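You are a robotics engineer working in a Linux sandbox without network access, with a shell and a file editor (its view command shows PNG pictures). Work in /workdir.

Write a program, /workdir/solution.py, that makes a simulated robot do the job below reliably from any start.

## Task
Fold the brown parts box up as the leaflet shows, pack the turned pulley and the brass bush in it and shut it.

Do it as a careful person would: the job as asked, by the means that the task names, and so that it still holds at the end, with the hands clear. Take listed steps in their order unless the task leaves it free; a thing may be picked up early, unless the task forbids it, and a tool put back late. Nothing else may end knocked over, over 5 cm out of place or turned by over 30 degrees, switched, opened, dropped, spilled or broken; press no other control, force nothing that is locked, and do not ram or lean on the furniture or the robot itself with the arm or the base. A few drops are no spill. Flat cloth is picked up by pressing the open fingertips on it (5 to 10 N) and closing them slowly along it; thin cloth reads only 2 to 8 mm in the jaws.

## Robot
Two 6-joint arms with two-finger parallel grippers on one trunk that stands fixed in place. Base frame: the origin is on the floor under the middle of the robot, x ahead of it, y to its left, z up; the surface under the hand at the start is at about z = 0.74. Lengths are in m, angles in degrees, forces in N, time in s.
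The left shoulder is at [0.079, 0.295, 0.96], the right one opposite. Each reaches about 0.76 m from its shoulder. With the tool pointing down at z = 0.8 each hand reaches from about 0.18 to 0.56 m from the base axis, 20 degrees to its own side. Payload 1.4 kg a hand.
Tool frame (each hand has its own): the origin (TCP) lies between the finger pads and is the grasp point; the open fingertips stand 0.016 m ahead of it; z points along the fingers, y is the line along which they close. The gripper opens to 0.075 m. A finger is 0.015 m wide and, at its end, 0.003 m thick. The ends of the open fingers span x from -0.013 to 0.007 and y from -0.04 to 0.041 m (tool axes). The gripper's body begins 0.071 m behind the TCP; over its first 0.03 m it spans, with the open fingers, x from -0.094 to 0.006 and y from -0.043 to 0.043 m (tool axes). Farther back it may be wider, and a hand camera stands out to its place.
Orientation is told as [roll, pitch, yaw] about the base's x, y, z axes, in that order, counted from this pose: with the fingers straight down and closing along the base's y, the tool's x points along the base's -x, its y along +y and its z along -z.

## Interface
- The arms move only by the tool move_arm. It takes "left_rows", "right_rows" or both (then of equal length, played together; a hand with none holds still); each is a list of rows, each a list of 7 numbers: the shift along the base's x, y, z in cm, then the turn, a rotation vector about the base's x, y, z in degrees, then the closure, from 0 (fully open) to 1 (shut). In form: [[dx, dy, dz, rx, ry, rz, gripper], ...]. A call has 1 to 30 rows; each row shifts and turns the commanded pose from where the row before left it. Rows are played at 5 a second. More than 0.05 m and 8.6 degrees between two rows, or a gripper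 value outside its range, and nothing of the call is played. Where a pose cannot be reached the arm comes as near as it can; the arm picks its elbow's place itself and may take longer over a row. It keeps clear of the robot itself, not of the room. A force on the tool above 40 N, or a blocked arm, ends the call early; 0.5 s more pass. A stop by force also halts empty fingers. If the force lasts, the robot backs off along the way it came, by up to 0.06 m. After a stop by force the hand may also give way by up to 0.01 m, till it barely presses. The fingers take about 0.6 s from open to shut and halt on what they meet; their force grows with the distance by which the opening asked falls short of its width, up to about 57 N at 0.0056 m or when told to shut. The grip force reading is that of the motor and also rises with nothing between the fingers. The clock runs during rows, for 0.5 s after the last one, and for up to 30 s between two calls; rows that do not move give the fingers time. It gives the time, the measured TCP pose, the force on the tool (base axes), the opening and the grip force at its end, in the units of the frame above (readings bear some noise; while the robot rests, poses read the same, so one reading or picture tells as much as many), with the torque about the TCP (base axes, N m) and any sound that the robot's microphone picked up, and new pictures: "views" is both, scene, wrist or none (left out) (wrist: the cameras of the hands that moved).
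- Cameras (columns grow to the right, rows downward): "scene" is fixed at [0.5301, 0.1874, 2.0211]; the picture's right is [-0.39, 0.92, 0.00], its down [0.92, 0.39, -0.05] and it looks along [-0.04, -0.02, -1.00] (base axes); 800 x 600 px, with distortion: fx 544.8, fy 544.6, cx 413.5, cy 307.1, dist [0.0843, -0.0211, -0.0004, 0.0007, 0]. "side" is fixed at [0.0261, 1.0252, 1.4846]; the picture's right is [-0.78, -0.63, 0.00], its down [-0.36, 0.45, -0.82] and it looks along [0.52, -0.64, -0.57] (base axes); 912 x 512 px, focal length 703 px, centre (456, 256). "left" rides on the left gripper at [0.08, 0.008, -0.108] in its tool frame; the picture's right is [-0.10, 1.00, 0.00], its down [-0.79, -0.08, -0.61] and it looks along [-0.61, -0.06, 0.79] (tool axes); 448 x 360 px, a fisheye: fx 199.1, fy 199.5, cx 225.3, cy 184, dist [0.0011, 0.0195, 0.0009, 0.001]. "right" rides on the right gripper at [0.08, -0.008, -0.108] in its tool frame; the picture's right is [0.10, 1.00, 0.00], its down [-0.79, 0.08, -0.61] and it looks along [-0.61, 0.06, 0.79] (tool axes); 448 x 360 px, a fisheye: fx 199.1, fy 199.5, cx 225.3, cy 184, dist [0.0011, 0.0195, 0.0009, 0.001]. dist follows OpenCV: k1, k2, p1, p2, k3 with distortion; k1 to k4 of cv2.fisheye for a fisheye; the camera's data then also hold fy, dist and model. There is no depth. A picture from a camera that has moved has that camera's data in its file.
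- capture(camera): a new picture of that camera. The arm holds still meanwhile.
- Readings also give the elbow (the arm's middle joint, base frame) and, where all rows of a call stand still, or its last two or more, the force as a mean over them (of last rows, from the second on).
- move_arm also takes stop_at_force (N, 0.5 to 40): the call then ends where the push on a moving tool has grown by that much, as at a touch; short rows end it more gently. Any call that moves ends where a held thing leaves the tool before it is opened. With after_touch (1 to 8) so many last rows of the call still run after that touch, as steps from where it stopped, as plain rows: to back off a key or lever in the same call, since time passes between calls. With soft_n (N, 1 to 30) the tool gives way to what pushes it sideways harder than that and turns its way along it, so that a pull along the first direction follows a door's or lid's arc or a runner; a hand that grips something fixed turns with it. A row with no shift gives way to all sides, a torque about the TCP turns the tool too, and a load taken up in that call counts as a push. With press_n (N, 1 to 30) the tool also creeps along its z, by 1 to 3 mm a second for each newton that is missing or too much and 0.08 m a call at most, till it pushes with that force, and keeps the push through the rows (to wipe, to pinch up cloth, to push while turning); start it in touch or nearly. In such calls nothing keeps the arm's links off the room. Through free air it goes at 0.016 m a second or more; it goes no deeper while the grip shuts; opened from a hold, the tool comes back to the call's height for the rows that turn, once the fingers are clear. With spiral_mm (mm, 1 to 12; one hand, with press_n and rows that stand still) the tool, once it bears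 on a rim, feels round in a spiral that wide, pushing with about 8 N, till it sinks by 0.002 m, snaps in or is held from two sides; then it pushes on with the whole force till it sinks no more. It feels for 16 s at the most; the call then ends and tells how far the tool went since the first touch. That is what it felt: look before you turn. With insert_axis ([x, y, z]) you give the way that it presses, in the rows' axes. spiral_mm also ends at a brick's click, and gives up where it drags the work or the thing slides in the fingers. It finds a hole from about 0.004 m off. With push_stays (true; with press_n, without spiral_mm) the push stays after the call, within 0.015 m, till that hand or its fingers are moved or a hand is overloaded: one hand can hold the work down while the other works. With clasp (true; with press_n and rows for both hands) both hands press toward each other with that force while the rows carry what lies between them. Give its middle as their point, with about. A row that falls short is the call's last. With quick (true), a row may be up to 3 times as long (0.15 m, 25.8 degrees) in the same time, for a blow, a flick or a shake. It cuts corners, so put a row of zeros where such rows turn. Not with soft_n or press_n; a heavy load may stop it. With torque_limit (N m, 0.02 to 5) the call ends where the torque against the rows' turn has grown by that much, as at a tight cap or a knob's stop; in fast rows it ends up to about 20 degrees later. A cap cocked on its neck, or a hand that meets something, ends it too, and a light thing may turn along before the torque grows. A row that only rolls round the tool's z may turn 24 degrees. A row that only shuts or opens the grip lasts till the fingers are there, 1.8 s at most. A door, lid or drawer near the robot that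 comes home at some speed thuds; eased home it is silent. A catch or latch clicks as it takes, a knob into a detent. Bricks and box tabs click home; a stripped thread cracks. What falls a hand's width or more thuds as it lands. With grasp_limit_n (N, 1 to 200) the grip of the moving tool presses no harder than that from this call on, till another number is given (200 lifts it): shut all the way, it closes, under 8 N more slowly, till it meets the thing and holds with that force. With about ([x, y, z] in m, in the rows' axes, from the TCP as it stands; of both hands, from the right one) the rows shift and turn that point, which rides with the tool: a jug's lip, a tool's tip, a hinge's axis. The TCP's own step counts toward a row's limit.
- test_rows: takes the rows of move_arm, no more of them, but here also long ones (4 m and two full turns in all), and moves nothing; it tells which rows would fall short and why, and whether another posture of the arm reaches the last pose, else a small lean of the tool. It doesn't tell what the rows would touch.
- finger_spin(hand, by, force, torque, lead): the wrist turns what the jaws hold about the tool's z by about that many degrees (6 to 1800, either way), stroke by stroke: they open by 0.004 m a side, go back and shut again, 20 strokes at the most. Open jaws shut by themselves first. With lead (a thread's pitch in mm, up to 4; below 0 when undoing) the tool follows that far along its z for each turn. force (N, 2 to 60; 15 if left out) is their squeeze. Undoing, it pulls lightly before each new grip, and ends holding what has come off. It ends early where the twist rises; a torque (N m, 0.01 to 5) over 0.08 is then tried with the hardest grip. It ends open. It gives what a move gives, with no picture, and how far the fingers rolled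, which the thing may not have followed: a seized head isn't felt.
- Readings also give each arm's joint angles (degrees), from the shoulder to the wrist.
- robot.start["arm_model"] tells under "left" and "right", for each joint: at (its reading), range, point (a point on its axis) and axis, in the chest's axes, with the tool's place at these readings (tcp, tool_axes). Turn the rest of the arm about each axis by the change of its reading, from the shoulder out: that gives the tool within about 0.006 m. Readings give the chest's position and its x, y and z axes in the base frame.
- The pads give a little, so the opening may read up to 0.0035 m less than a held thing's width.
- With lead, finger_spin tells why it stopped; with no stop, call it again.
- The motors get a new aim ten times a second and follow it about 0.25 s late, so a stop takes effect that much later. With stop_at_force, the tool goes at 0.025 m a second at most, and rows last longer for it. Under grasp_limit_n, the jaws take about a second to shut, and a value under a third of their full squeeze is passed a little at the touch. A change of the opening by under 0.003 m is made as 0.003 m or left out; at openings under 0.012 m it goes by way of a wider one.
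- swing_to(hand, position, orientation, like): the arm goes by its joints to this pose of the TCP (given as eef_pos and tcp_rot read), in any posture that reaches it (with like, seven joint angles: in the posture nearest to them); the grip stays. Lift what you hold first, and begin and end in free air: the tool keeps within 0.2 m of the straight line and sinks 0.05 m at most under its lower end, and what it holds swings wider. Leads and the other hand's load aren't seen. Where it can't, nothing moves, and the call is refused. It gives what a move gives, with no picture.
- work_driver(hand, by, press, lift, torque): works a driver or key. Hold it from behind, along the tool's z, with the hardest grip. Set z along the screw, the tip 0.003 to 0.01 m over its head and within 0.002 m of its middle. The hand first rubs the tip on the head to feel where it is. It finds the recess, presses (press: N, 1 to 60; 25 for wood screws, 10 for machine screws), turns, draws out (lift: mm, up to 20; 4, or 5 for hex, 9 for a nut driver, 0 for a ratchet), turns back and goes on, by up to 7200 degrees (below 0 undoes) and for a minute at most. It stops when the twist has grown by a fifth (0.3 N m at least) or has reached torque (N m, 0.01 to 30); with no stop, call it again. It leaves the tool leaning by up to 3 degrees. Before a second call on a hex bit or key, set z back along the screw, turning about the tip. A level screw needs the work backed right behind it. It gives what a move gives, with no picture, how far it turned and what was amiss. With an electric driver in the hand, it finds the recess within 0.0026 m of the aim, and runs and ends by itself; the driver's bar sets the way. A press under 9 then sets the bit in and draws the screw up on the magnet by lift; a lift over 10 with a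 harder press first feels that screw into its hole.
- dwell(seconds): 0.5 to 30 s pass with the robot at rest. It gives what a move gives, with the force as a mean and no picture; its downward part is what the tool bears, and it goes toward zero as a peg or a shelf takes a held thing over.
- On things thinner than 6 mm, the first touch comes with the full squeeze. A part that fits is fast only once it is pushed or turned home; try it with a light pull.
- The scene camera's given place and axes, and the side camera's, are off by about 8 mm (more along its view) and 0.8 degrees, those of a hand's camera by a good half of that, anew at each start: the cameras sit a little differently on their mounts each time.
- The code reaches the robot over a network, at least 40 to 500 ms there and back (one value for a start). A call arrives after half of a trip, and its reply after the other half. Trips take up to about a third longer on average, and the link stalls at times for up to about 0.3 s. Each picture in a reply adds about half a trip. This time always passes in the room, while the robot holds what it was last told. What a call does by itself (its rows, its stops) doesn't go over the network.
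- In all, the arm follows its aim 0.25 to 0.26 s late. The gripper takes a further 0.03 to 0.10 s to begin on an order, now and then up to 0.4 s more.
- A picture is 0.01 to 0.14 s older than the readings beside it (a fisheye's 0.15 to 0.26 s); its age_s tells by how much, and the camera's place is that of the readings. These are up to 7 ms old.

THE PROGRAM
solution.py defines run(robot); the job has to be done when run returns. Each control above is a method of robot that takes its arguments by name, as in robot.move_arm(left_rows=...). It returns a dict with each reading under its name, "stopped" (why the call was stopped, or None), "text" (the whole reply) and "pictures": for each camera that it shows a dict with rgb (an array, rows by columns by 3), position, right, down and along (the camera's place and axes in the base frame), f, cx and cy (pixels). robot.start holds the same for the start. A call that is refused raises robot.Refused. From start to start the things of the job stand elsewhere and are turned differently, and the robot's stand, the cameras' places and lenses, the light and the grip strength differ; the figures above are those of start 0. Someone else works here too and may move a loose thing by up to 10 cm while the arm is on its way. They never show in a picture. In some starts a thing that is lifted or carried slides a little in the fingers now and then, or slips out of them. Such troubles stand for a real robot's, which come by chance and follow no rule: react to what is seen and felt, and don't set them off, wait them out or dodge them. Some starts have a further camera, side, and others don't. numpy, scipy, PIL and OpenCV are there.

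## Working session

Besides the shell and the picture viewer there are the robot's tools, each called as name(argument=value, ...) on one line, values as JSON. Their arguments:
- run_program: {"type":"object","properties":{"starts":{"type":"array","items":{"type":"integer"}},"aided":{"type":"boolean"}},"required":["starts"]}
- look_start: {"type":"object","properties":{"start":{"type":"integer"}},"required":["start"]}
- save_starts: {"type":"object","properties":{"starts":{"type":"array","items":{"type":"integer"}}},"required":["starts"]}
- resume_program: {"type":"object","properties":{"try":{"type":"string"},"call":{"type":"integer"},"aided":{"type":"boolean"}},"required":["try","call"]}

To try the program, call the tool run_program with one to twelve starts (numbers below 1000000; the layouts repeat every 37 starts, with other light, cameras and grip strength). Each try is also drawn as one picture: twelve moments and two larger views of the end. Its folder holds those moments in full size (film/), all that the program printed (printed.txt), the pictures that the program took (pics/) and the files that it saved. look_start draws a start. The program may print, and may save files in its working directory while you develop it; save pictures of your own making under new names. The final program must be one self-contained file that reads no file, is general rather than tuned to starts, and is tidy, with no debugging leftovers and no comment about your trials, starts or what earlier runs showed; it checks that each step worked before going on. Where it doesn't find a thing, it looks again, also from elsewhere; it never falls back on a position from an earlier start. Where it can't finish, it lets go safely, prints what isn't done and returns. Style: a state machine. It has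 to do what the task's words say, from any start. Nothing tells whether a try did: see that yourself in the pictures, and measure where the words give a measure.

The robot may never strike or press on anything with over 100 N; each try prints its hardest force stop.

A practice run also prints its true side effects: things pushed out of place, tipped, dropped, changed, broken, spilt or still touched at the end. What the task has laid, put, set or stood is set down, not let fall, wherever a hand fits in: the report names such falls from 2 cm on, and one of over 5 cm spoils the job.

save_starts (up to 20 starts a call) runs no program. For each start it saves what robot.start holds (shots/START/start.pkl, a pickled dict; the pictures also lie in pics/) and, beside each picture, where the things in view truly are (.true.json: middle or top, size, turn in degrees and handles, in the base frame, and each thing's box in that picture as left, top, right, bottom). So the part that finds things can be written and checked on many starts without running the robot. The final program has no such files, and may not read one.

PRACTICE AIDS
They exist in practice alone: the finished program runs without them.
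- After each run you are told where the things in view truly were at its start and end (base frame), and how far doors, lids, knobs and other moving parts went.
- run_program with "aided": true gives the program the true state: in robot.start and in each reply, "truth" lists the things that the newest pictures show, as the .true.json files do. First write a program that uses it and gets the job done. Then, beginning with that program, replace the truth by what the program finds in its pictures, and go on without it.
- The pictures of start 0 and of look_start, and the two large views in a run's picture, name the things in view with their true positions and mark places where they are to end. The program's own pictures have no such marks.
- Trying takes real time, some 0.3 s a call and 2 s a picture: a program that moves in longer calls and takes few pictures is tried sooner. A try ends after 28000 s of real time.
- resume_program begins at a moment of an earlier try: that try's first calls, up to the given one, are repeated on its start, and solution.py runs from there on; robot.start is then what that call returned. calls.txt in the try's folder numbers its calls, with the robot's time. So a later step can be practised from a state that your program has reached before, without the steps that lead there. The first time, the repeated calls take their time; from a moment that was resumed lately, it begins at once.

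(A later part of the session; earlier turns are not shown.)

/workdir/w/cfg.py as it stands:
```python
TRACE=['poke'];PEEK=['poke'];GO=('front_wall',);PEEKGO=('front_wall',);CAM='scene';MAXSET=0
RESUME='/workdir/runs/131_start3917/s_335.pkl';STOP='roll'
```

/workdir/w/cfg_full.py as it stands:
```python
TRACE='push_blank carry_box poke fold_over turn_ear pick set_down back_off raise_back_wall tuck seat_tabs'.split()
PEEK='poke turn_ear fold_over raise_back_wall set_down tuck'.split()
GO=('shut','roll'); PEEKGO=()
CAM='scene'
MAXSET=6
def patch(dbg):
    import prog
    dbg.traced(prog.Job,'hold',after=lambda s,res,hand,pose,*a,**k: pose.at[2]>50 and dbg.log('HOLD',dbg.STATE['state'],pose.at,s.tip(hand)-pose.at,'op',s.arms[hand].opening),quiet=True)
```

```bash
cd /workdir; w/gl2 133_start3917 | tail -12 | cut -c1-200; cat src/c_view.py
```

```text
 365   go r [0.0 -208.6 42.3] miss [-1.2 -1.8 -0.6] op 37.9 /0 F [2.0 -0.5 -0.1] |wt42 iw1
 367  TRUE poke   
 369 locate v5 r OK  m124 c0.01 s0.00 [357.7 -76.6 -10.5] mv [1.6 1.1 -0.1] err [1.7 3.4 -0.1] | fw2 wt34 iw6 | T wt42
 371  go r [0.0 -186.5 12.0] miss [-4.4 -1.8 -2.0] op 0.0 /38 F [0.7 0.1 1.1] |
 373  go r [0.0 -116.0 44.0] miss [-1.8 -3.1 -2.5] op 0.0 /38 F [1.0 -3.1 -1.8] |fw26 wt58 iw3
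 376  go r [0.0 -136.5 4.5] miss [-2.9 -2.2 -1.4] op 0.0 /39 F [-0.3 -0.2 0.2] |fw12 wt43 iw1
 378  go r [0.0 -67.7 44.0] miss [-2.3 0.6 0.3] op 0.0 /38 F [-1.5 -3.9 -1.8] |ls85 rs85 lfe89 rfe89 fw88
 381  go r [0.0 -151.5 45.0] miss [0.4 -2.3 -1.0] op 0.0 /38 F [0.2 0.2 -1.4] |lfe83 rfe83 fw50
 384 locate v6 r OK  m106 c0.01 s0.00 [357.0 -78.5 -10.5] mv [-0.7 -2.0 0.1] err [1.0 1.5 -0.1] | fw50 wt36 iw10 | T fw50 wt43
 385 ===== roll
 386 TRUE stop   
 386 END setbacks {} real 79 s cpu 13 s
# ---------------------------------------------------------------- pictures

class View:
    """A picture, balanced so that the table top is grey of brightness 1, and where it was taken from."""

    BROWN, DARK = .125, .55
    AHEAD = grid(np.arange(200, 720, 8), np.arange(-380, 560, 8), [0])

    def __init__(self, picture, arm=None, table=AHEAD):
        self.lens, self.arm = picture, copy(arm)
        self.fisheye = picture.get('model') == 'fisheye'
        self.camera = stated_camera(picture)
        self.refresh()
        self.rgb = picture['rgb'].astype(np.float32)
        self.rgb /= self.white(table, arm.table_colours if arm else [])
        self.light = self.rgb.mean(2)
        self.chroma = chroma(self.rgb)
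        self.brown = (self.chroma > self.BROWN) & (self.light > .2)
        self.votes = np.where(self.brown, 1, np.where(self.light > self.DARK, -1, 0)).astype(np.float32)

    def refresh(self):
        """Takes a hand camera's pose from its arm's latest calibration."""
        if self.arm:
            self.camera = self.arm.camera(self.arm.joints, self.arm.backlash)
        return self

    def white(self, table, earlier):
        """The table's colour in this picture, or in the camera's earlier ones where little of it shows."""
        earlier.append(self.table_colour(table))
        usual = np.median(earlier, 0)
        change = np.log(earlier[-1] / usual)
        return earlier[-1] if len(earlier) < 3 or (np.ptp(change) < .07 and abs(change.mean()) < .3) else usual

    def table_colour(self, table):
        pixels = self.project(table)
        colours = sample(self.rgb, pixels)
        beyond_fingers = pixels[:, 1] < self.lens['cy'] - 25 if self.fisheye else True
        lit = colours.mean(1) > 25
        colours = colours[lit & beyond_fingers if np.sum(lit & beyond_fingers) > 200 else lit]
        if len(colours) < 30:
            return np.full(3, 110, np.float32)
        colours = colours[chroma(colours) < np.percentile(chroma(colours), 15) + .05]
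        level = np.log(colours.mean(1))
        steps = np.linspace(*np.percentile(level, [30, 95]), 20)
        usual = steps[np.argmax((abs(level - steps[:, None]) < .15).sum(1))]
        return np.median(colours[abs(level - usual) < .15], 0)

    def project(self, points, camera=None):
        position, R = camera or self.camera
        x, y, z = np.moveaxis((points - position) @ R, -1, 0)
        k = self.lens.get('dist')
        if self.fisheye:
            r = np.hypot(x, y) + 1e-9
            angle = np.arctan2(r, z)
            a2 = angle * angle
            scale = angle * (1 + a2 * (k[0] + a2 * (k[1] + a2 * (k[2] + a2 * k[3])))) / r
            u, v = x * scale, y * scale
        else:
            u, v = x / np.maximum(z, 1), y / np.maximum(z, 1)
            if k is not None:
                r2 = np.minimum(u * u + v * v, 1.5)
                scale = 1 + r2 * (k[0] + r2 * (k[1] + r2 * k[4]))
                u, v = (u * scale + 2 * k[2] * u * v + k[3] * (r2 + 2 * u * u),
                        v * scale + 2 * k[3] * u * v + k[2] * (r2 + 2 * v * v))
        f = self.lens['f']
        return np.clip(np.stack([f * u + self.lens['cx'], self.lens.get('fy', f) * v + self.lens['cy']], -1), -3e3, 3e3)


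def chroma(rgb):
    return (rgb[..., 0] - rgb[..., 2]) / (rgb.sum(-1) + .05)


def sample(image, pixels):
    """What an image holds at these pixels; 0 outside it."""
    flat = pixels.reshape(-1, 2).astype(np.float32)
    padded = np.pad(flat, ((0, -len(flat) % 1024), (0, 0))).reshape(-1, 1024, 2)
    values = cv2.remap(image, padded, None, cv2.INTER_LINEAR).reshape((-1,) + image.shape[2:])
    return values[:len(flat)].reshape(pixels.shape[:-1] + image.shape[2:])


# ---------------------------------------------------------------- finding the box in a picture

def rim_of_blank():
    """Points along the outline of each panel, with the outward direction (none at corners) and the panel."""
    rows = []
    for number, panel in enumerate(PANELS.values()):
        following = np.roll(panel.outline, -1, 0)
        sense = np.sign(np.sum(panel.outline[:, 0] * following[:, 1] - panel.outline[:, 1] * following[:, 0]))
        for a, b in zip(panel.outline, following):
            out = cross(vec(*(b - a)), Z) * sense / norm(b - a)
            count = max(1, round(norm(b - a) / 5))
            rows += [[*(a + (b - a) * k / count), CARD / 2, *(out * (k > 0)), number] for k in range(count)]
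    rows = np.array(rows)
    return rows[:, :3], rows[:, 3:6], rows[:, 6].astype(int)


RIM, RIM_OUT, RIM_PANEL = rim_of_blank()


class Outline:
    """How the box looks from a camera given in the box frame."""

    def __init__(self, view, camera, angles):
        frames = [panel_frame(name, angles) for name in NAMES]
        R, shift = (np.array(part)[RIM_PANEL] for part in zip(*frames))
        middle, self.face = dot(R, RIM[:, None]) + shift, R[..., 2]
        self.points = middle + self.face * np.sign(dot(camera[0] - middle, self.face))[:, None] * CARD / 2
        self.out = dot(R, RIM_OUT[:, None])
        self.view, self.camera = view, camera
        self.pixels = view.project(self.points, camera)

    def shadow(self):
        """The pixels that the card covers."""
        mask = np.zeros(self.view.light.shape, np.uint8)
        for number in range(len(NAMES)):
            cv2.fillPoly(mask, [np.rint(self.pixels[RIM_PANEL == number] * 16).astype(np.int32)], 255, shift=4)
        return mask

    def contour(self):
        """Which points lie on the card's outer contour, and the contour's normals in the picture."""
        along = self.view.project(self.points + cross(self.out, self.face), self.camera) - self.pixels
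        normal = along[:, ::-1] * (1, -1) / (norm(along)[:, None] + 1e-9)
        outward = dot(self.view.project(self.points + self.out, self.camera) - self.pixels, normal)
        normal *= np.sign(outward)[:, None]
        beyond = sample(self.shadow(), self.pixels[:, None] + normal[:, None] * np.array([[1.6], [3], [6]]))
        return (abs(outward) > .12) & (beyond.max(1) < 128), normal

    def support(self):
        return float(self.view.votes[self.shadow() > 0].sum())

    def conflict(self):
        """The share of the covered pixels that show something other than card."""
        votes = self.view.votes[cv2.erode(self.shadow(), np.ones((3, 3))) > 0]
        return np.sum(votes < 0) / (np.sum(votes != 0) + 1)

    def spill(self):
        """The share of the contour beyond which the picture still shows card."""
        usable, normal = self.contour()
        votes = sample(self.view.votes, self.pixels[:, None] + normal[:, None] * np.array([[3], [6]]))[usable].min(1)
        return np.sum(votes > .5) / (np.sum(abs(votes) > .5) + 1)


def in_box_frame(place, camera):
    R = about_z(place[2])
    return (camera[0] - vec(*place[:2])) @ R, R.T @ camera[1]


def match_places(view, places, guess, angles):
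    """How well the picture agrees with the box being at each of these places."""
    outline = Outline(view, in_box_frame(guess, view.camera), angles)
    ring = (outline.points + 14 * outline.out)[outline.contour()[0]][::3]
    card = card_points(angles, 28)
    points, wanted = np.vstack([card, ring]), np.r_[np.ones(len(card)), -np.ones(len(ring))].astype(np.float32)
    scores = []
    for some in np.array_split(places, len(places) // 2000 + 1):
        votes = sample(view.votes, view.project(placed(some, points))) * wanted
        scores.append(np.where(votes < 0, 2.5 * votes, votes).sum(1))
    return np.concatenate(scores) / len(points)


def find_edges(view, pixels, normal, reach):
    """Where the brown ends along each normal, within reach, and whether that is a clear edge."""
    offsets = np.arange(-reach - 4, reach + 4.1, .5)
    beside = normal[:, None, None, ::-1] * (1, -1) * np.array([[-1.5], [0], [1.5]])
    colours = sample(view.rgb, pixels[:, None, None] + offsets[:, None, None] * normal[:, None, None] + beside).mean(2)
    light, warmth, brown = colours.mean(2), colours[..., 0] - colours[..., 2], chroma(colours) > view.BROWN

    def at(profile, shift):
        return profile[:, 8 + shift:len(offsets) - 8 + shift]

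    inner = at(light, -5)
    drop = (at(warmth, -2) - at(warmth, 2)) / (inner + .05)
    drop *= at(brown, -4) & at(brown, -7) & ~at(brown, 8) & (at(light, 8) > .45) & (inner > .2)
    best = np.argmax(drop, 1)
    rows, peak = np.arange(len(best)), np.clip(best, 1, drop.shape[1] - 2)
    before, top, after = drop[rows, peak - 1], drop[rows, peak], drop[rows, peak + 1]
    finer = np.clip((before - after) / np.minimum(before + after - 2 * top, -1e-6), -1, 1) / 4
    return offsets[8 + peak] + finer, (top > .15) & (best == peak)


Fit = namedtuple('Fit', 'change spread angles matched conflict spill')


def fit_edges(view, camera, camera_spread, angles, doubts, reaches):
    """Corrects the camera's pose in the box frame and the doubted hinge angles till the edges match."""
    def outline_at(x):
        return Outline(view, (camera[0] + x[:3], camera[1] @ rotation(x[3:6])), angles_at(x))

    def angles_at(x):
        return {**angles, **{name: angles.get(name, 0) + change for name, change in zip(doubts, x[6:])}}

    x = np.zeros(6 + len(doubts))
    prior = np.diag(np.r_[np.zeros(6), [doubt ** -2. for doubt in doubts.values()]])
    prior[:6, :6] = np.linalg.inv(camera_spread)
    for reach in reaches:
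        outline = outline_at(x)
        usable, normal = outline.contour()
        miss, clear = find_edges(view, outline.pixels, normal, reach)
        used = usable & clear
        if used.sum() < 25:
            return Fit(x[:6], camera_spread, angles, 0, 1, 1)
        miss = miss[used]
        J = np.stack([dot(outline_at(x + nudge).pixels - outline.pixels, normal)[used] / .05
                      for nudge in .05 * np.eye(len(x))], 1)
        change = np.zeros(len(x))
        for _ in range(6):
            left = miss - J @ change
            scale = max(.5, 1.5 * np.median(abs(left)))
            weighted = J.T / (4 * (scale ** 2 + left ** 2))
            information = weighted @ J + prior
            change = np.linalg.solve(information, weighted @ miss - prior @ x)
        x = x + change
    outline, matched = outline_at(x), np.sum(abs(left) < 1)
    return Fit(x[:6], np.linalg.inv(information), angles_at(x), matched, outline.conflict(), outline.spill())
```

```bash
cd /workdir; cat src/d_track.py; cp w/cfg_full.py w/cfg.py; ./build final; awk 'length>120' solution.py; python3 -m pyflakes solution.py 2>&1 | head; wc solution.py
```

```text
class Tracker:
    """Where the box is and how it is folded. The flat blank also serves to calibrate the arms."""

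    LOOSE = np.array([20., 20, 5])
    NEARBY = grid(span(132, 12), span(132, 12), span(30, 5))
    CLOSE = grid(span(8, 4), span(8, 4), span(3, 1.5))
    ANYWHERE = grid(np.arange(200, 640, 20), np.arange(-260, 420, 20), np.arange(-180, 180, 8))

    def __init__(self, arms):
        self.arms, self.place, self.angles = arms, None, dict.fromkeys(NAMES, 0)
        self.spread = np.diag(np.r_[Arm.ERROR_SPREAD, Arm.ERROR_SPREAD, self.LOOSE] ** 2)
        self.anchor, self.lessons, self.foreign = None, Counter(), .08

    def search(self, views):
        """The likeliest places of the box on the whole table, each turned another way."""
        guess = vec(400, 100, -90) if self.place is None else self.place
        scores = sum(np.maximum(match_places(view, self.ANYWHERE, guess, self.angles), -.2) for view in views)
        places = []
        for place in self.ANYWHERE[np.argsort(-scores)[:2000]]:
            if all(abs(wrap(place[2] - known[2])) > 30 for known in places):
                places.append(place)
        return places[:3]

    def predict(self, arm, place):
        """The hand camera in the box frame, how it changes with the unknowns, and its scatter between views."""
        def camera(x):
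            return in_box_frame(place + x[-3:], arm.camera(arm.joints, arm.backlash, arm.errors + x[:-3]))

        count = len(arm.errors)
        first = HANDS.index(arm.hand) * count
        now, H = camera(np.zeros(count + 3)), np.zeros((6, len(self.spread)))
        for column, nudge in zip([*range(first, first + count), -3, -2, -1], .01 * np.eye(count + 3)):
            H[:, column] = camera_change(now, camera(nudge)) / .01
        joints = H[:, first:first + 6]
        return now, H, joints @ joints.T * .06 ** 2 + np.diag([.3] * 3 + [.05] * 3) ** 2

    def likeliest(self, view, place, guesses):
        """The guess at the hinges whose outline covers the most card and the least table, and its score."""
        scores = [Outline(view, in_box_frame(place, view.camera), {**self.angles, **guess}).support()
                  - 1.5 * sum(abs(angle - self.angles[name]) for name, angle in guess.items()) for guess in guesses]
        return guesses[np.argmax(scores)], max(scores)

    def roughly(self, view, guesses):
        """The likeliest place and guess, sought from the expected hinges and from the expected place."""
        found = []
        for guess in {}, self.likeliest(view, self.place, guesses)[0]:
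            place = self.place
            for offsets in self.NEARBY, self.CLOSE:
                scores = match_places(view, place + offsets, place, {**self.angles, **guess})
                place = place + offsets[np.argmax(scores - 1e-4 * distance(offsets, 0))]
            found.append((place, *self.likeliest(view, place, guesses)))
            if not guesses[0]:
                break
        return max(found, key=lambda entry: entry[2])[:2]

    def locate(self, view, guesses=({},), calibrate=False):
        """Updates the place, and the hinges for which angles are guessed. False if the box doesn't show."""
        arm, (place, guess) = view.arm, self.roughly(view, guesses)
        camera, H, scatter = self.predict(arm, place)
        angles = {**self.angles, **guess}
        spread = H[:, :-3] @ self.spread[:-3, :-3] @ H[:, :-3].T + H[:, -3:] * self.LOOSE ** 2 @ H[:, -3:].T + scatter
        doubts = {**{name: 2 for name, angle in angles.items() if angle > 15}, **dict.fromkeys(guess, 8)}
        fit = fit_edges(view, camera, spread, angles, doubts, (16, 12, 8, 5, 3, 3) if calibrate else (8, 6, 4, 3, 3))
        if fit.matched < 40 or fit.conflict > self.foreign or fit.spill > .15:
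            return False
        self.place = place + self.LOOSE ** 2 * (H[:, -3:].T @ np.linalg.solve(spread, fit.change))
        self.angles.update({name: fit.angles[name] for name in guess})
        if not calibrate:
            self.anchor = None
        elif fit.matched > 90:
            self.learn(arm, (camera[0] + fit.change[:3], camera[1] @ rotation(fit.change[3:])), fit.spread[:6, :6])
        return True

    def learn(self, arm, seen, seen_spread):
        """A Kalman step on both arms' errors and the place where the blank has been lying."""
        for moved in self.anchor is None, True:
            if moved:
                self.anchor = self.place
                self.spread[-3:], self.spread[:, -3:] = 0, 0
                self.spread[-3:, -3:] = np.diag(self.LOOSE ** 2)
            camera, H, scatter = self.predict(arm, self.anchor)
            surprise, S = camera_change(camera, seen), H @ self.spread @ H.T + scatter + seen_spread
            if surprise @ np.linalg.solve(S, surprise) < 45:
                gain = self.spread @ H.T @ np.linalg.inv(S)
                self.spread -= gain @ S @ gain.T
                change = gain @ surprise
                for hand, part in zip(HANDS, np.split(change[:-3], 2)):
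                    self.arms[hand].errors += part
                self.place = self.anchor = self.anchor + change[-3:]
                self.lessons[arm.hand] += 1
                return

    def points(self):
        return placed(self.place, card_points(self.angles))


def between(ranges, step=4):
    """Guesses for hinges, from their lowest and highest angles."""
    choices = [range(low, high + 1, step) for low, high in ranges.values()]
    return [dict(zip(ranges, angles)) for angles in product(*choices)]


def camera_change(before, after):
    return np.r_[after[0] - before[0], turn_of(before[1].T @ after[1])]


# ---------------------------------------------------------------- the parts and the room

Part = namedtuple('Part', 'name height grip width flange bore rings chroma slot')
PARTS = (Part('pulley', 17, 4, 54.5, 54.5, 3, (8, 12), (-.12, .09), vec(-36, 3)),
         Part('bush', 18, 8.5, 37, 46.5, 7, (15, 17), (.17, 1), vec(30, 3)))
PACKING_TILT = 15


def find_part(view, part, middle, reach, allowed):
    """Looks for the part's dark bore in a ring of its metal. Gives its place and how clearly it shows."""
    def metal_at(radius, angle):
        return np.roll(metal, (round(radius * cos(angle) / cell), round(radius * sin(angle) / cell)), (0, 1))

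    cell, offsets = 1.5, span(reach + 24, 1.5)
    points = grid(offsets, offsets, [0]) + vec(*middle[:2], part.height)
    colours = sample(view.rgb, view.project(points)).reshape(len(offsets), len(offsets), 3)
    colours = cv2.GaussianBlur(colours, (0, 0), .8)
    light = colours.mean(2)
    metal = light * ((chroma(colours) > part.chroma[0]) & (chroma(colours) < part.chroma[1]))
    rays = [np.max([metal_at(radius, angle) for radius in part.rings], 0) for angle in range(0, 360, 20)]
    ring = np.percentile(rays, (0, 50), 0).reshape(2, -1)
    bore = cv2.GaussianBlur(light, (0, 0), part.bore / cell / 2).ravel()
    clarity = np.sqrt(np.maximum((ring - bore) / (ring + .1), 0).prod(0))
    clarity *= (abs(points - vec(*middle[:2]))[:, :2].max(1) <= reach) & allowed(points)
    best = np.argmax(clarity)
    darkness = np.maximum(ring[0, best] - light.ravel(), 0) * (norm(points - points[best]) < 2 * part.bore) + 1e-9
    return (darkness @ points / darkness.sum()) * (1, 1, 0), clarity[best]


class Room:
    """A map of the table: how far its top goes and where the leaflet stands."""

    CELL, CORNER, SHAPE = 10, np.array([100, -750]), (80, 165)
    STAND, LEAFLET_HEIGHT = (210, 96), 270

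    def __init__(self):
        self.cells = np.c_[grid(*map(np.arange, self.SHAPE)) * self.CELL + self.CORNER, np.zeros(np.prod(self.SHAPE))]
        self.inside, self.apart = np.full(self.SHAPE, 100.), np.full(self.SHAPE, 500.)

    def draw(self, views, box_place):
        def disc(mm):
            return cv2.getStructuringElement(cv2.MORPH_ELLIPSE, (mm // self.CELL,) * 2)

        bare, paper = np.zeros((2,) + self.SHAPE, np.uint8)
        for view in views:
            colours = sample(view.rgb, view.project(self.cells[:, None] + grid(span(3, 3), span(3, 3), [0])))
            light, green = colours.mean(2), colours[..., 1] / (colours.sum(2) + .01) - 1 / 3
            grey = (abs(chroma(colours).mean(1)) < .03) & (abs(green.mean(1)) < .015) & (np.ptp(light, axis=1) < .2)
            grey &= (light.mean(1) > .62) & (light.mean(1) < 1.3)
            bare += cv2.morphologyEx(grey.reshape(self.SHAPE).astype(np.uint8), cv2.MORPH_OPEN, disc(50))
            paper += ((light.max(1) > 1.05) & (chroma(colours).min(1) < .1) & ~grey).reshape(self.SHAPE)
        card = on_blank(BLANK, (self.cells - vec(*box_place[:2])) @ about_z(box_place[2])).reshape(self.SHAPE) >= 0
        pieces = ndimage.label(bare | cv2.dilate(card.astype(np.uint8), disc(90)))[0]
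        sightings = bare * (pieces == np.bincount(pieces[card]).argmax()) + 2 * card
        top = cv2.fillConvexPoly(np.zeros(self.SHAPE, np.uint8), cv2.convexHull(np.argwhere(sightings)[:, ::-1]), 1)
        self.inside = ndimage.distance_transform_edt(np.pad(top, 1))[1:-1, 1:-1] * self.CELL
        hidden = (sightings < np.maximum(2, paper)) & (cv2.dilate(paper, disc(70)) > 0) & ~card
        pieces, count = ndimage.label(cv2.morphologyEx(np.uint8(hidden), cv2.MORPH_OPEN, disc(70)) & top)
        sizes = ndimage.sum(paper > 0, pieces, range(1, count + 1))
        if count and max(sizes) * self.CELL ** 2 > 80 * 80:
            leaflet = cv2.dilate(np.uint8(pieces == 1 + np.argmax(sizes)), disc(50)) & hidden
            self.apart = ndimage.distance_transform_edt((leaflet == 0) & ~self.under_stand(leaflet)) * self.CELL

    def under_stand(self, leaflet):
        """The cells under the leaflet's stand, whose pale foot may pass for bare table. Its place follows from
        the front edge and the near end of what it hides."""
        def fit(yaw):
            places = self.cells[leaflet.ravel() > 0] + yaw * Z
            inside, outside = (self.lookup(leaflet, placed(places, rim + way * outward)).mean(1) for way in (-9, 9))
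            scores = inside - 2 * outside
            return scores.max(), tuple(places[np.argmax(scores)])

        leaflet, (length, depth) = np.pad(leaflet[1:-1, 1:-1], 1), self.STAND
        front, end = grid(span(length - 10, 20), [-depth], [0]), grid([length], span(depth - 6, 12), [0])
        rim, outward = np.vstack([front, end]), np.array([-Y] * len(front) + [X] * len(end))
        x, y, yaw = max(map(fit, range(-120, -30, 2)))[1]
        return (abs((self.cells - vec(x, y)) @ about_z(yaw))[:, :2] < self.STAND).all(1).reshape(self.SHAPE)

    def lookup(self, cells, points):
        index = np.rint((points[..., :2] - self.CORNER) / self.CELL).astype(int)
        return cells[np.clip(index[..., 0], 0, self.SHAPE[0] - 1), np.clip(index[..., 1], 0, self.SHAPE[1] - 1)]

    def on_table(self, points):
        """How far points are from the table's edges."""
        return self.lookup(self.inside, points)

    def from_leaflet(self, points):
        """How far points are from the leaflet, which leans away from the robot."""
        above = np.maximum(points[..., 2] - self.LEAFLET_HEIGHT, 0)
        return np.hypot(self.lookup(self.apart, points - .2 * (points[..., 2] - above)[..., None] * X), above)

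    def gap(self, balls):
        return (self.from_leaflet(balls) - RADII).min(-1)


python3.13: No module named pyflakes
  2214  13242 111766 solution.py
```

run_program(starts=[3902,3903,3904,3905,3906,3907,3909,3910,3911,3912,3913,3915])

```text
start 3902: the program ran to its end; ended at 1425 s after 556 calls; force stops 0; side effects: none; picture: runs/134_start3902/film.png
truly, at the start (base frame, m): brown parts box middle [0.434, 0.06, 0.741], turned -83.0 degrees; turned pulley middle [0.326, -0.145, 0.748], turned 96.0 degrees; brown parts box inside top [0.436, 0.06, 0.743], turned -83.0 degrees; brass bush middle [0.472, -0.188, 0.749], turned -28.0 degrees; brown parts box left front ear middle [0.332, 0.169, 0.741], turned to -0.0 degrees (shut 90.0, open 0.0); brown parts box wall top middle [0.312, 0.045, 0.741], turned to -0.0 degrees (shut 90.0, open 0.0); brown parts box front wall middle [0.344, 0.049, 0.741], turned to -0.0 degrees (shut 90.0, open 0.0); brown parts box inner wall middle [0.28, 0.041, 0.741], turned to -0.0 degrees (shut 90.0, open 0.0); brown parts box left side middle [0.419, 0.18, 0.741], turned to -0.0 degrees (shut 90.0, open 0.0); brown parts box left back ear middle [0.506, 0.19, 0.741], turned to 0.0 degrees (shut 90.0, open 0.0); brown parts box right front ear middle [0.362, -0.07, 0.741], turned to -0.0 degrees (shut 90.0, open 0.0); brown parts box back wall middle [0.524, 0.071, 0.741], turned to -0.0 degrees (shut 90.0, open 0.0); brown parts box right side middle [0.449, -0.06, 0.741], turned to -0.0 degrees (shut 90.0, open 0.0); brown parts box right back ear middle [0.536, -0.049, 0.741], turned to 0.0 degrees (shut 90.0, open 0.0); brown parts box left lid wing middle [0.599, 0.189, 0.741], turned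 to 0.0 degrees (shut 90.0, open 0.0); brown parts box lid middle [0.609, 0.081, 0.741], turned to -0.0 degrees (shut 90.0, open 0.0)
truly, at the end (base frame, m): brown parts box middle [0.344, -0.068, 0.741], turned 0.0 degrees; turned pulley middle [0.307, -0.067, 0.751], turned 68.0 degrees; brown parts box inside top [0.344, -0.066, 0.743], turned 0.0 degrees; brass bush middle [0.372, -0.065, 0.752], turned -43.0 degrees; brown parts box left front ear middle [0.281, -0.126, 0.771], turned to 89.6 degrees (shut 90.0, open 0.0); brown parts box wall top middle [0.344, -0.126, 0.8], turned to 80.4 degrees (shut 90.0, open 0.0); brown parts box front wall middle [0.344, -0.129, 0.771], turned to 89.6 degrees (shut 90.0, open 0.0); brown parts box inner wall middle [0.344, -0.122, 0.772], turned to 98.8 degrees (shut 90.0, open 0.0); brown parts box lid flap middle [0.344, -0.118, 0.776], turned to 88.3 degrees (shut 90.0, open 0.0); brown parts box left side middle [0.252, -0.068, 0.771], turned to 89.5 degrees (shut 90.0, open 0.0); brown parts box left lid wing middle [0.26, -0.064, 0.78], turned to 99.1 degrees (shut 90.0, open 0.0); brown parts box right front ear middle [0.406, -0.126, 0.771], turned to 89.6 degrees (shut 90.0, open 0.0); brown parts box lid middle [0.344, -0.06, 0.8], turned to 91.5 degrees (shut 90.0, open 0.0); brown parts box left back ear middle [0.281, -0.009, 0.771], turned to 89.5 degrees (shut 90.0, open 0.0); brown parts box back wall middle [0.343, -0.005, 0.771], turned to 87.8 degrees (shut 90.0, open 0.0); brown parts box right back ear middle [0.406, -0.009, 0.771], turned to 89.5 degrees (shut 90.0, open 0.0)
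truly, parts that move: brown parts box left front ear turns from 90 (shut) to 0 (open) degrees: -0 at the start, -34.9 to 139.2 on the way, 89.6 at the end; brown parts box wall top turns from 90 (shut) to 0 (open) degrees: -0 at the start, -0 to 97.1 on the way, 80.4 at the end; brown parts box front wall turns from 90 (shut) to 0 (open) degrees: -0 at the start, -0.3 to 90.4 on the way, 89.6 at the end; brown parts box inner wall turns from 90 (shut) to 0 (open) degrees: -0 at the start, -0 to 109.9 on the way, 98.8 at the end; brown parts box left side turns from 90 (shut) to 0 (open) degrees: -0 at the start, -0 to 148.7 on the way, 89.5 at the end; brown parts box left back ear turns from 90 (shut) to 0 (open) degrees: 0 at the start, -34.8 to 148.9 on the way, 89.5 at the end; brown parts box right front ear turns from 90 (shut) to 0 (open) degrees: -0 at the start, -39 to 139 on the way, 89.6 at the end; brown parts box back wall turns from 90 (shut) to 0 (open) degrees: -0 at the start, -1.8 to 90.4 on the way, 87.8 at the end
The box is folded, packed and shut.

start 3903: the program ran to its end; ended at 1349 s after 584 calls; force stops 0; side effects: none; picture: runs/134_start3903/film.png
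truly, at the start (base frame, m): brown parts box middle [0.385, 0.255, 0.741], turned -164.0 degrees; turned pulley middle [0.253, -0.077, 0.748], turned 53.0 degrees; brown parts box inside top [0.385, 0.254, 0.743], turned -164.0 degrees; brass bush middle [0.377, -0.155, 0.749], turned -50.0 degrees; brown parts box front wall middle [0.36, 0.342, 0.741], turned to -0.0 degrees (shut 90.0, open 0.0); brown parts box right side middle [0.269, 0.222, 0.741], turned to -0.0 degrees (shut 90.0, open 0.0); brown parts box right front ear middle [0.245, 0.306, 0.741], turned to -0.0 degrees (shut 90.0, open 0.0); brown parts box wall top middle [0.351, 0.373, 0.741], turned to -0.0 degrees (shut 90.0, open 0.0); brown parts box back wall middle [0.41, 0.168, 0.741], turned to -0.0 degrees (shut 90.0, open 0.0); brown parts box right back ear middle [0.293, 0.138, 0.741], turned to 0.0 degrees (shut 90.0, open 0.0); brown parts box inner wall middle [0.342, 0.404, 0.741], turned to -0.0 degrees (shut 90.0, open 0.0); brown parts box left side middle [0.501, 0.289, 0.741], turned to -0.0 degrees (shut 90.0, open 0.0); brown parts box left front ear middle [0.476, 0.373, 0.741], turned to -0.0 degrees (shut 90.0, open 0.0); brown parts box left back ear middle [0.525, 0.204, 0.741], turned to 0.0 degrees (shut 90.0, open 0.0); brown parts box lid middle [0.434, 0.086, 0.741], turned to -0.0 degrees (shut 90.0, open 0.0); brown parts box right lid wing middle [0.331, 0.053, 0.741], turned to 0.0 degrees (shut 90.0, open 0.0)
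truly, at the end (base frame, m): brown parts box middle [0.365, -0.063, 0.741], turned 0.0 degrees; turned pulley middle [0.326, -0.063, 0.751], turned -24.0 degrees; brown parts box inside top [0.365, -0.061, 0.743], turned 0.0 degrees; brass bush middle [0.389, -0.062, 0.752], turned -76.0 degrees; brown parts box left front ear middle [0.303, -0.121, 0.771], turned to 89.6 degrees (shut 90.0, open 0.0); brown parts box wall top middle [0.365, -0.121, 0.8], turned to 80.7 degrees (shut 90.0, open 0.0); brown parts box front wall middle [0.365, -0.125, 0.771], turned to 89.6 degrees (shut 90.0, open 0.0); brown parts box inner wall middle [0.365, -0.118, 0.772], turned to 98.5 degrees (shut 90.0, open 0.0); brown parts box lid flap middle [0.365, -0.113, 0.776], turned to 88.2 degrees (shut 90.0, open 0.0); brown parts box right front ear middle [0.427, -0.122, 0.771], turned to 89.6 degrees (shut 90.0, open 0.0); brown parts box left lid wing middle [0.282, -0.058, 0.78], turned to 100.5 degrees (shut 90.0, open 0.0); brown parts box left side middle [0.274, -0.062, 0.771], turned to 89.6 degrees (shut 90.0, open 0.0); brown parts box lid middle [0.366, -0.056, 0.8], turned to 91.6 degrees (shut 90.0, open 0.0); brown parts box left back ear middle [0.304, -0.004, 0.771], turned to 89.5 degrees (shut 90.0, open 0.0); brown parts box back wall middle [0.366, 0.0, 0.771], turned to 87.8 degrees (shut 90.0, open 0.0); brown parts box right back ear middle [0.428, -0.005, 0.771], turned to 89.5 degrees (shut 90.0, open 0.0)
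truly, parts that move: brown parts box front wall turns from 90 (shut) to 0 (open) degrees: -0 at the start, -0.1 to 90.5 on the way, 89.6 at the end; brown parts box right side turns from 90 (shut) to 0 (open) degrees: -0 at the start, -0 to 147.5 on the way, 89.7 at the end; brown parts box right front ear turns from 90 (shut) to 0 (open) degrees: -0 at the start, -29.8 to 139.9 on the way, 89.6 at the end; brown parts box wall top turns from 90 (shut) to 0 (open) degrees: -0 at the start, -0 to 97.3 on the way, 80.7 at the end; brown parts box back wall turns from 90 (shut) to 0 (open) degrees: -0 at the start, -1.6 to 90.4 on the way, 87.8 at the end; brown parts box right back ear turns from 90 (shut) to 0 (open) degrees: 0 at the start, -29.7 to 147.7 on the way, 89.5 at the end; brown parts box inner wall turns from 90 (shut) to 0 (open) degrees: -0 at the start, -0 to 110.4 on the way, 98.5 at the end; brown parts box left side turns from 90 (shut) to 0 (open) degrees: -0 at the start, -0 to 147.6 on the way, 89.6 at the end
The box is folded, packed and shut.

start 3904: the program ran to its end; ended at 1276 s after 564 calls; force stops 0; side effects: none; picture: runs/134_start3904/film.png
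truly, at the start (base frame, m): brown parts box middle [0.299, 0.168, 0.741], turned -112.0 degrees; turned pulley middle [0.277, -0.172, 0.748], turned 87.0 degrees; brown parts box inside top [0.3, 0.168, 0.743], turned -112.0 degrees; brass bush middle [0.293, -0.033, 0.749], turned -104.0 degrees; brown parts box right back ear middle [0.336, 0.024, 0.741], turned to 0.0 degrees (shut 90.0, open 0.0); brown parts box right lid wing middle [0.425, 0.002, 0.741], turned to 0.0 degrees (shut 90.0, open 0.0); brown parts box right side middle [0.254, 0.056, 0.741], turned to -0.0 degrees (shut 90.0, open 0.0); brown parts box left side middle [0.343, 0.28, 0.741], turned to -0.0 degrees (shut 90.0, open 0.0); brown parts box left front ear middle [0.262, 0.313, 0.741], turned to -0.0 degrees (shut 90.0, open 0.0); brown parts box front wall middle [0.214, 0.202, 0.741], turned to -0.0 degrees (shut 90.0, open 0.0); brown parts box left back ear middle [0.424, 0.248, 0.741], turned to 0.0 degrees (shut 90.0, open 0.0); brown parts box back wall middle [0.383, 0.135, 0.741], turned to -0.0 degrees (shut 90.0, open 0.0); brown parts box wall top middle [0.184, 0.214, 0.741], turned to -0.0 degrees (shut 90.0, open 0.0); brown parts box right front ear middle [0.173, 0.089, 0.741], turned to -0.0 degrees (shut 90.0, open 0.0); brown parts box lid middle [0.462, 0.103, 0.741], turned to -0.0 degrees (shut 90.0, open 0.0); brown parts box inner wall middle [0.154, 0.225, 0.741], turned to -0.0 degrees (shut 90.0, open 0.0)
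truly, at the end (base frame, m): brown parts box middle [0.359, -0.059, 0.741], turned 1.0 degrees; turned pulley middle [0.321, -0.059, 0.751], turned 31.0 degrees; brown parts box inside top [0.359, -0.057, 0.743], turned 1.0 degrees; brass bush middle [0.387, -0.057, 0.752], turned -173.0 degrees; brown parts box left front ear middle [0.297, -0.118, 0.771], turned to 89.6 degrees (shut 90.0, open 0.0); brown parts box wall top middle [0.36, -0.117, 0.8], turned to 82.3 degrees (shut 90.0, open 0.0); brown parts box front wall middle [0.36, -0.121, 0.771], turned to 89.6 degrees (shut 90.0, open 0.0); brown parts box inner wall middle [0.36, -0.113, 0.772], turned to 96.9 degrees (shut 90.0, open 0.0); brown parts box lid flap middle [0.36, -0.109, 0.776], turned to 88.1 degrees (shut 90.0, open 0.0); brown parts box right front ear middle [0.422, -0.116, 0.77], turned to 89.6 degrees (shut 90.0, open 0.0); brown parts box left side middle [0.267, -0.06, 0.771], turned to 89.5 degrees (shut 90.0, open 0.0); brown parts box left lid wing middle [0.275, -0.056, 0.779], turned to 99.3 degrees (shut 90.0, open 0.0); brown parts box lid middle [0.359, -0.052, 0.8], turned to 91.6 degrees (shut 90.0, open 0.0); brown parts box left back ear middle [0.296, -0.001, 0.771], turned to 89.5 degrees (shut 90.0, open 0.0); brown parts box back wall middle [0.358, 0.004, 0.771], turned to 87.8 degrees (shut 90.0, open 0.0); brown parts box right back ear middle [0.42, 0.001, 0.77], turned to 89.5 degrees (shut 90.0, open 0.0)
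truly, parts that move: brown parts box right back ear turns from 90 (shut) to 0 (open) degrees: 0 at the start, -30.6 to 148.1 on the way, 89.5 at the end; brown parts box right lid wing turns from 90 (shut) to 0 (open) degrees: 0 at the start, 0 to 165.8 on the way, 97.7 at the end; brown parts box right side turns from 90 (shut) to 0 (open) degrees: -0 at the start, -0 to 147.7 on the way, 90.2 at the end; brown parts box left side turns from 90 (shut) to 0 (open) degrees: -0 at the start, -0 to 147.4 on the way, 89.5 at the end; brown parts box left front ear turns from 90 (shut) to 0 (open) degrees: -0 at the start, -29.5 to 140.2 on the way, 89.6 at the end; brown parts box front wall turns from 90 (shut) to 0 (open) degrees: -0 at the start, -0.1 to 90.5 on the way, 89.6 at the end; brown parts box left back ear turns from 90 (shut) to 0 (open) degrees: 0 at the start, -29.5 to 148.3 on the way, 89.5 at the end; brown parts box back wall turns from 90 (shut) to 0 (open) degrees: -0 at the start, -0.9 to 90.4 on the way, 87.8 at the end
The box is folded, packed and shut.

start 3905: the program ran to its end; ended at 1384 s after 566 calls; force stops 0; side effects: none; picture: runs/134_start3905/film.png
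truly, at the start (base frame, m): brown parts box middle [0.438, 0.103, 0.741], turned -78.0 degrees; turned pulley middle [0.287, -0.131, 0.748], turned -157.0 degrees; brown parts box inside top [0.44, 0.103, 0.743], turned -78.0 degrees; brass bush middle [0.555, -0.19, 0.749], turned -3.0 degrees; brown parts box left front ear middle [0.327, 0.202, 0.741], turned to -0.0 degrees (shut 90.0, open 0.0); brown parts box left side middle [0.413, 0.221, 0.741], turned to -0.0 degrees (shut 90.0, open 0.0); brown parts box left back ear middle [0.499, 0.239, 0.741], turned to 0.0 degrees (shut 90.0, open 0.0)
truly, at the end (base frame, m): brown parts box middle [0.362, -0.06, 0.741], turned 0.0 degrees; turned pulley middle [0.32, -0.061, 0.751], turned 165.0 degrees; brown parts box inside top [0.362, -0.059, 0.743], turned 0.0 degrees; brass bush middle [0.386, -0.06, 0.752], turned -16.0 degrees; brown parts box left front ear middle [0.299, -0.118, 0.771], turned to 89.6 degrees (shut 90.0, open 0.0); brown parts box wall top middle [0.362, -0.119, 0.8], turned to 85.0 degrees (shut 90.0, open 0.0); brown parts box front wall middle [0.362, -0.122, 0.771], turned to 89.5 degrees (shut 90.0, open 0.0); brown parts box inner wall middle [0.362, -0.115, 0.772], turned to 94.3 degrees (shut 90.0, open 0.0); brown parts box lid flap middle [0.362, -0.11, 0.776], turned to 88.0 degrees (shut 90.0, open 0.0); brown parts box right front ear middle [0.424, -0.119, 0.771], turned to 89.6 degrees (shut 90.0, open 0.0); brown parts box left side middle [0.27, -0.06, 0.771], turned to 89.3 degrees (shut 90.0, open 0.0); brown parts box left lid wing middle [0.278, -0.056, 0.779], turned to 99.9 degrees (shut 90.0, open 0.0); brown parts box lid middle [0.362, -0.053, 0.8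], turned to 91.8 degrees (shut 90.0, open 0.0); brown parts box back wall middle [0.362, 0.002, 0.771], turned to 87.8 degrees (shut 90.0, open 0.0); brown parts box right back ear middle [0.424, -0.002, 0.771], turned to 89.5 degrees (shut 90.0, open 0.0); brown parts box right lid wing middle [0.446, -0.056, 0.779], turned to 98.1 degrees (shut 90.0, open 0.0)
truly, parts that move: brown parts box left front ear turns from 90 (shut) to 0 (open) degrees: -0 at the start, -28.1 to 139.9 on the way, 89.6 at the end; brown parts box left side turns from 90 (shut) to 0 (open) degrees: -0 at the start, -0 to 147.1 on the way, 89.3 at the end; brown parts box left back ear turns from 90 (shut) to 0 (open) degrees: 0 at the start, -28 to 148.1 on the way, 89.5 at the end; brown parts box inner wall turns from 90 (shut) to 0 (open) degrees: -0 at the start, -0 to 107.8 on the way, 94.3 at the end; brown parts box wall top turns from 90 (shut) to 0 (open) degrees: -0 at the start, -0 to 97.4 on the way, 85 at the end; brown parts box front wall turns from 90 (shut) to 0 (open) degrees: -0 at the start, -0.2 to 90.5 on the way, 89.5 at the end; brown parts box right front ear turns from 90 (shut) to 0 (open) degrees: -0 at the start, -28.8 to 139.7 on the way, 89.6 at the end; brown parts box back wall turns from 90 (shut) to 0 (open) degrees: -0 at the start, -1.5 to 90.4 on the way, 87.8 at the end
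The box is folded, packed and shut.

start 3906: the program ran to its end; ended at 1363 s after 580 calls; force stops 0; side effects: none; picture: runs/134_start3906/film.png
truly, at the start (base frame, m): brown parts box middle [0.474, 0.291, 0.741], turned -133.0 degrees; turned pulley middle [0.282, 0.094, 0.748], turned -57.0 degrees; brown parts box inside top [0.476, 0.29, 0.743], turned -133.0 degrees; brass bush middle [0.407, -0.105, 0.749], turned 90.0 degrees; brown parts box right front ear middle [0.328, 0.262, 0.741], turned to -0.0 degrees (shut 90.0, open 0.0); brown parts box inner wall middle [0.36, 0.396, 0.741], turned to -0.0 degrees (shut 90.0, open 0.0); brown parts box wall top middle [0.384, 0.374, 0.741], turned to -0.0 degrees (shut 90.0, open 0.0); brown parts box front wall middle [0.408, 0.352, 0.741], turned to -0.0 degrees (shut 90.0, open 0.0); brown parts box right side middle [0.393, 0.202, 0.741], turned to -0.0 degrees (shut 90.0, open 0.0); brown parts box right back ear middle [0.457, 0.143, 0.741], turned to 0.0 degrees (shut 90.0, open 0.0); brown parts box left front ear middle [0.491, 0.439, 0.741], turned to -0.0 degrees (shut 90.0, open 0.0); brown parts box right lid wing middle [0.533, 0.09, 0.741], turned to 0.0 degrees (shut 90.0, open 0.0); brown parts box back wall middle [0.541, 0.229, 0.741], turned to -0.0 degrees (shut 90.0, open 0.0); brown parts box left side middle [0.556, 0.38, 0.741], turned to -0.0 degrees (shut 90.0, open 0.0); brown parts box left back ear middle [0.62, 0.32, 0.741], turned to 0.0 degrees (shut 90.0, open 0.0); brown parts box lid middle [0.604, 0.172, 0.741], turned to -0.0 degrees (shut 90.0, open 0.0)
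truly, at the end (base frame, m): brown parts box middle [0.367, -0.069, 0.741], turned 0.0 degrees; turned pulley middle [0.328, -0.066, 0.751], turned -119.0 degrees; brown parts box inside top [0.367, -0.067, 0.743], turned 0.0 degrees; brass bush middle [0.391, -0.067, 0.752], turned 59.0 degrees; brown parts box left front ear middle [0.304, -0.126, 0.771], turned to 89.6 degrees (shut 90.0, open 0.0); brown parts box wall top middle [0.367, -0.127, 0.8], turned to 82.0 degrees (shut 90.0, open 0.0); brown parts box front wall middle [0.367, -0.13, 0.771], turned to 89.6 degrees (shut 90.0, open 0.0); brown parts box inner wall middle [0.367, -0.123, 0.772], turned to 97.4 degrees (shut 90.0, open 0.0); brown parts box lid flap middle [0.367, -0.119, 0.776], turned to 88.0 degrees (shut 90.0, open 0.0); brown parts box right front ear middle [0.429, -0.127, 0.771], turned to 89.6 degrees (shut 90.0, open 0.0); brown parts box left side middle [0.275, -0.068, 0.771], turned to 89.2 degrees (shut 90.0, open 0.0); brown parts box left lid wing middle [0.284, -0.064, 0.78], turned to 101.4 degrees (shut 90.0, open 0.0); brown parts box lid middle [0.367, -0.061, 0.8], turned to 91.6 degrees (shut 90.0, open 0.0); brown parts box left back ear middle [0.305, -0.01, 0.771], turned to 89.5 degrees (shut 90.0, open 0.0); brown parts box back wall middle [0.368, -0.006, 0.771], turned to 87.8 degrees (shut 90.0, open 0.0); brown parts box right back ear middle [0.43, -0.011, 0.771], turned to 89.5 degrees (shut 90.0, open 0.0)
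truly, parts that move: brown parts box right front ear turns from 90 (shut) to 0 (open) degrees: -0 at the start, -29 to 139.5 on the way, 89.6 at the end; brown parts box inner wall turns from 90 (shut) to 0 (open) degrees: -0 at the start, -0 to 111.1 on the way, 97.4 at the end; brown parts box wall top turns from 90 (shut) to 0 (open) degrees: -0 at the start, -0 to 97.2 on the way, 82 at the end; brown parts box front wall turns from 90 (shut) to 0 (open) degrees: -0 at the start, -0.1 to 90.5 on the way, 89.6 at the end; brown parts box right side turns from 90 (shut) to 0 (open) degrees: -0 at the start, -0 to 147.3 on the way, 89.6 at the end; brown parts box right back ear turns from 90 (shut) to 0 (open) degrees: 0 at the start, -29 to 148.5 on the way, 89.5 at the end; brown parts box left front ear turns from 90 (shut) to 0 (open) degrees: -0 at the start, -27.9 to 140 on the way, 89.6 at the end; brown parts box right lid wing turns from 90 (shut) to 0 (open) degrees: 0 at the start, 0 to 167.2 on the way, 98.6 at the end
The box is folded, packed and shut.

start 3907: the program ran to its end; ended at 1424 s after 623 calls; force stops 0; side effects: none; picture: runs/134_start3907/film.png
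truly, at the start (base frame, m): brown parts box middle [0.511, 0.126, 0.741], turned 21.0 degrees; turned pulley middle [0.387, -0.257, 0.748], turned 71.0 degrees; brown parts box inside top [0.51, 0.128, 0.743], turned 21.0 degrees; brass bush middle [0.432, -0.123, 0.749], turned -120.0 degrees; brown parts box left back ear middle [0.367, 0.165, 0.741], turned to 0.0 degrees (shut 90.0, open 0.0); brown parts box left lid wing middle [0.346, 0.255, 0.741], turned to 0.0 degrees (shut 90.0, open 0.0); brown parts box back wall middle [0.478, 0.211, 0.741], turned to -0.0 degrees (shut 90.0, open 0.0); brown parts box left side middle [0.398, 0.083, 0.741], turned to -0.0 degrees (shut 90.0, open 0.0); brown parts box lid middle [0.448, 0.291, 0.741], turned to -0.0 degrees (shut 90.0, open 0.0); brown parts box left front ear middle [0.429, 0.002, 0.741], turned to -0.0 degrees (shut 90.0, open 0.0); brown parts box lid flap middle [0.419, 0.367, 0.741], turned to -0.0 degrees (shut 90.0, open 0.0); brown parts box front wall middle [0.543, 0.041, 0.741], turned to -0.0 degrees (shut 90.0, open 0.0); brown parts box right back ear middle [0.592, 0.251, 0.741], turned to 0.0 degrees (shut 90.0, open 0.0); brown parts box right lid wing middle [0.548, 0.332, 0.741], turned to 0.0 degrees (shut 90.0, open 0.0); brown parts box right side middle [0.623, 0.169, 0.741], turned to -0.0 degrees (shut 90.0, open 0.0); brown parts box wall top middle [0.554, 0.011, 0.741], turned to -0.0 degrees (shut 90.0, open 0.0)
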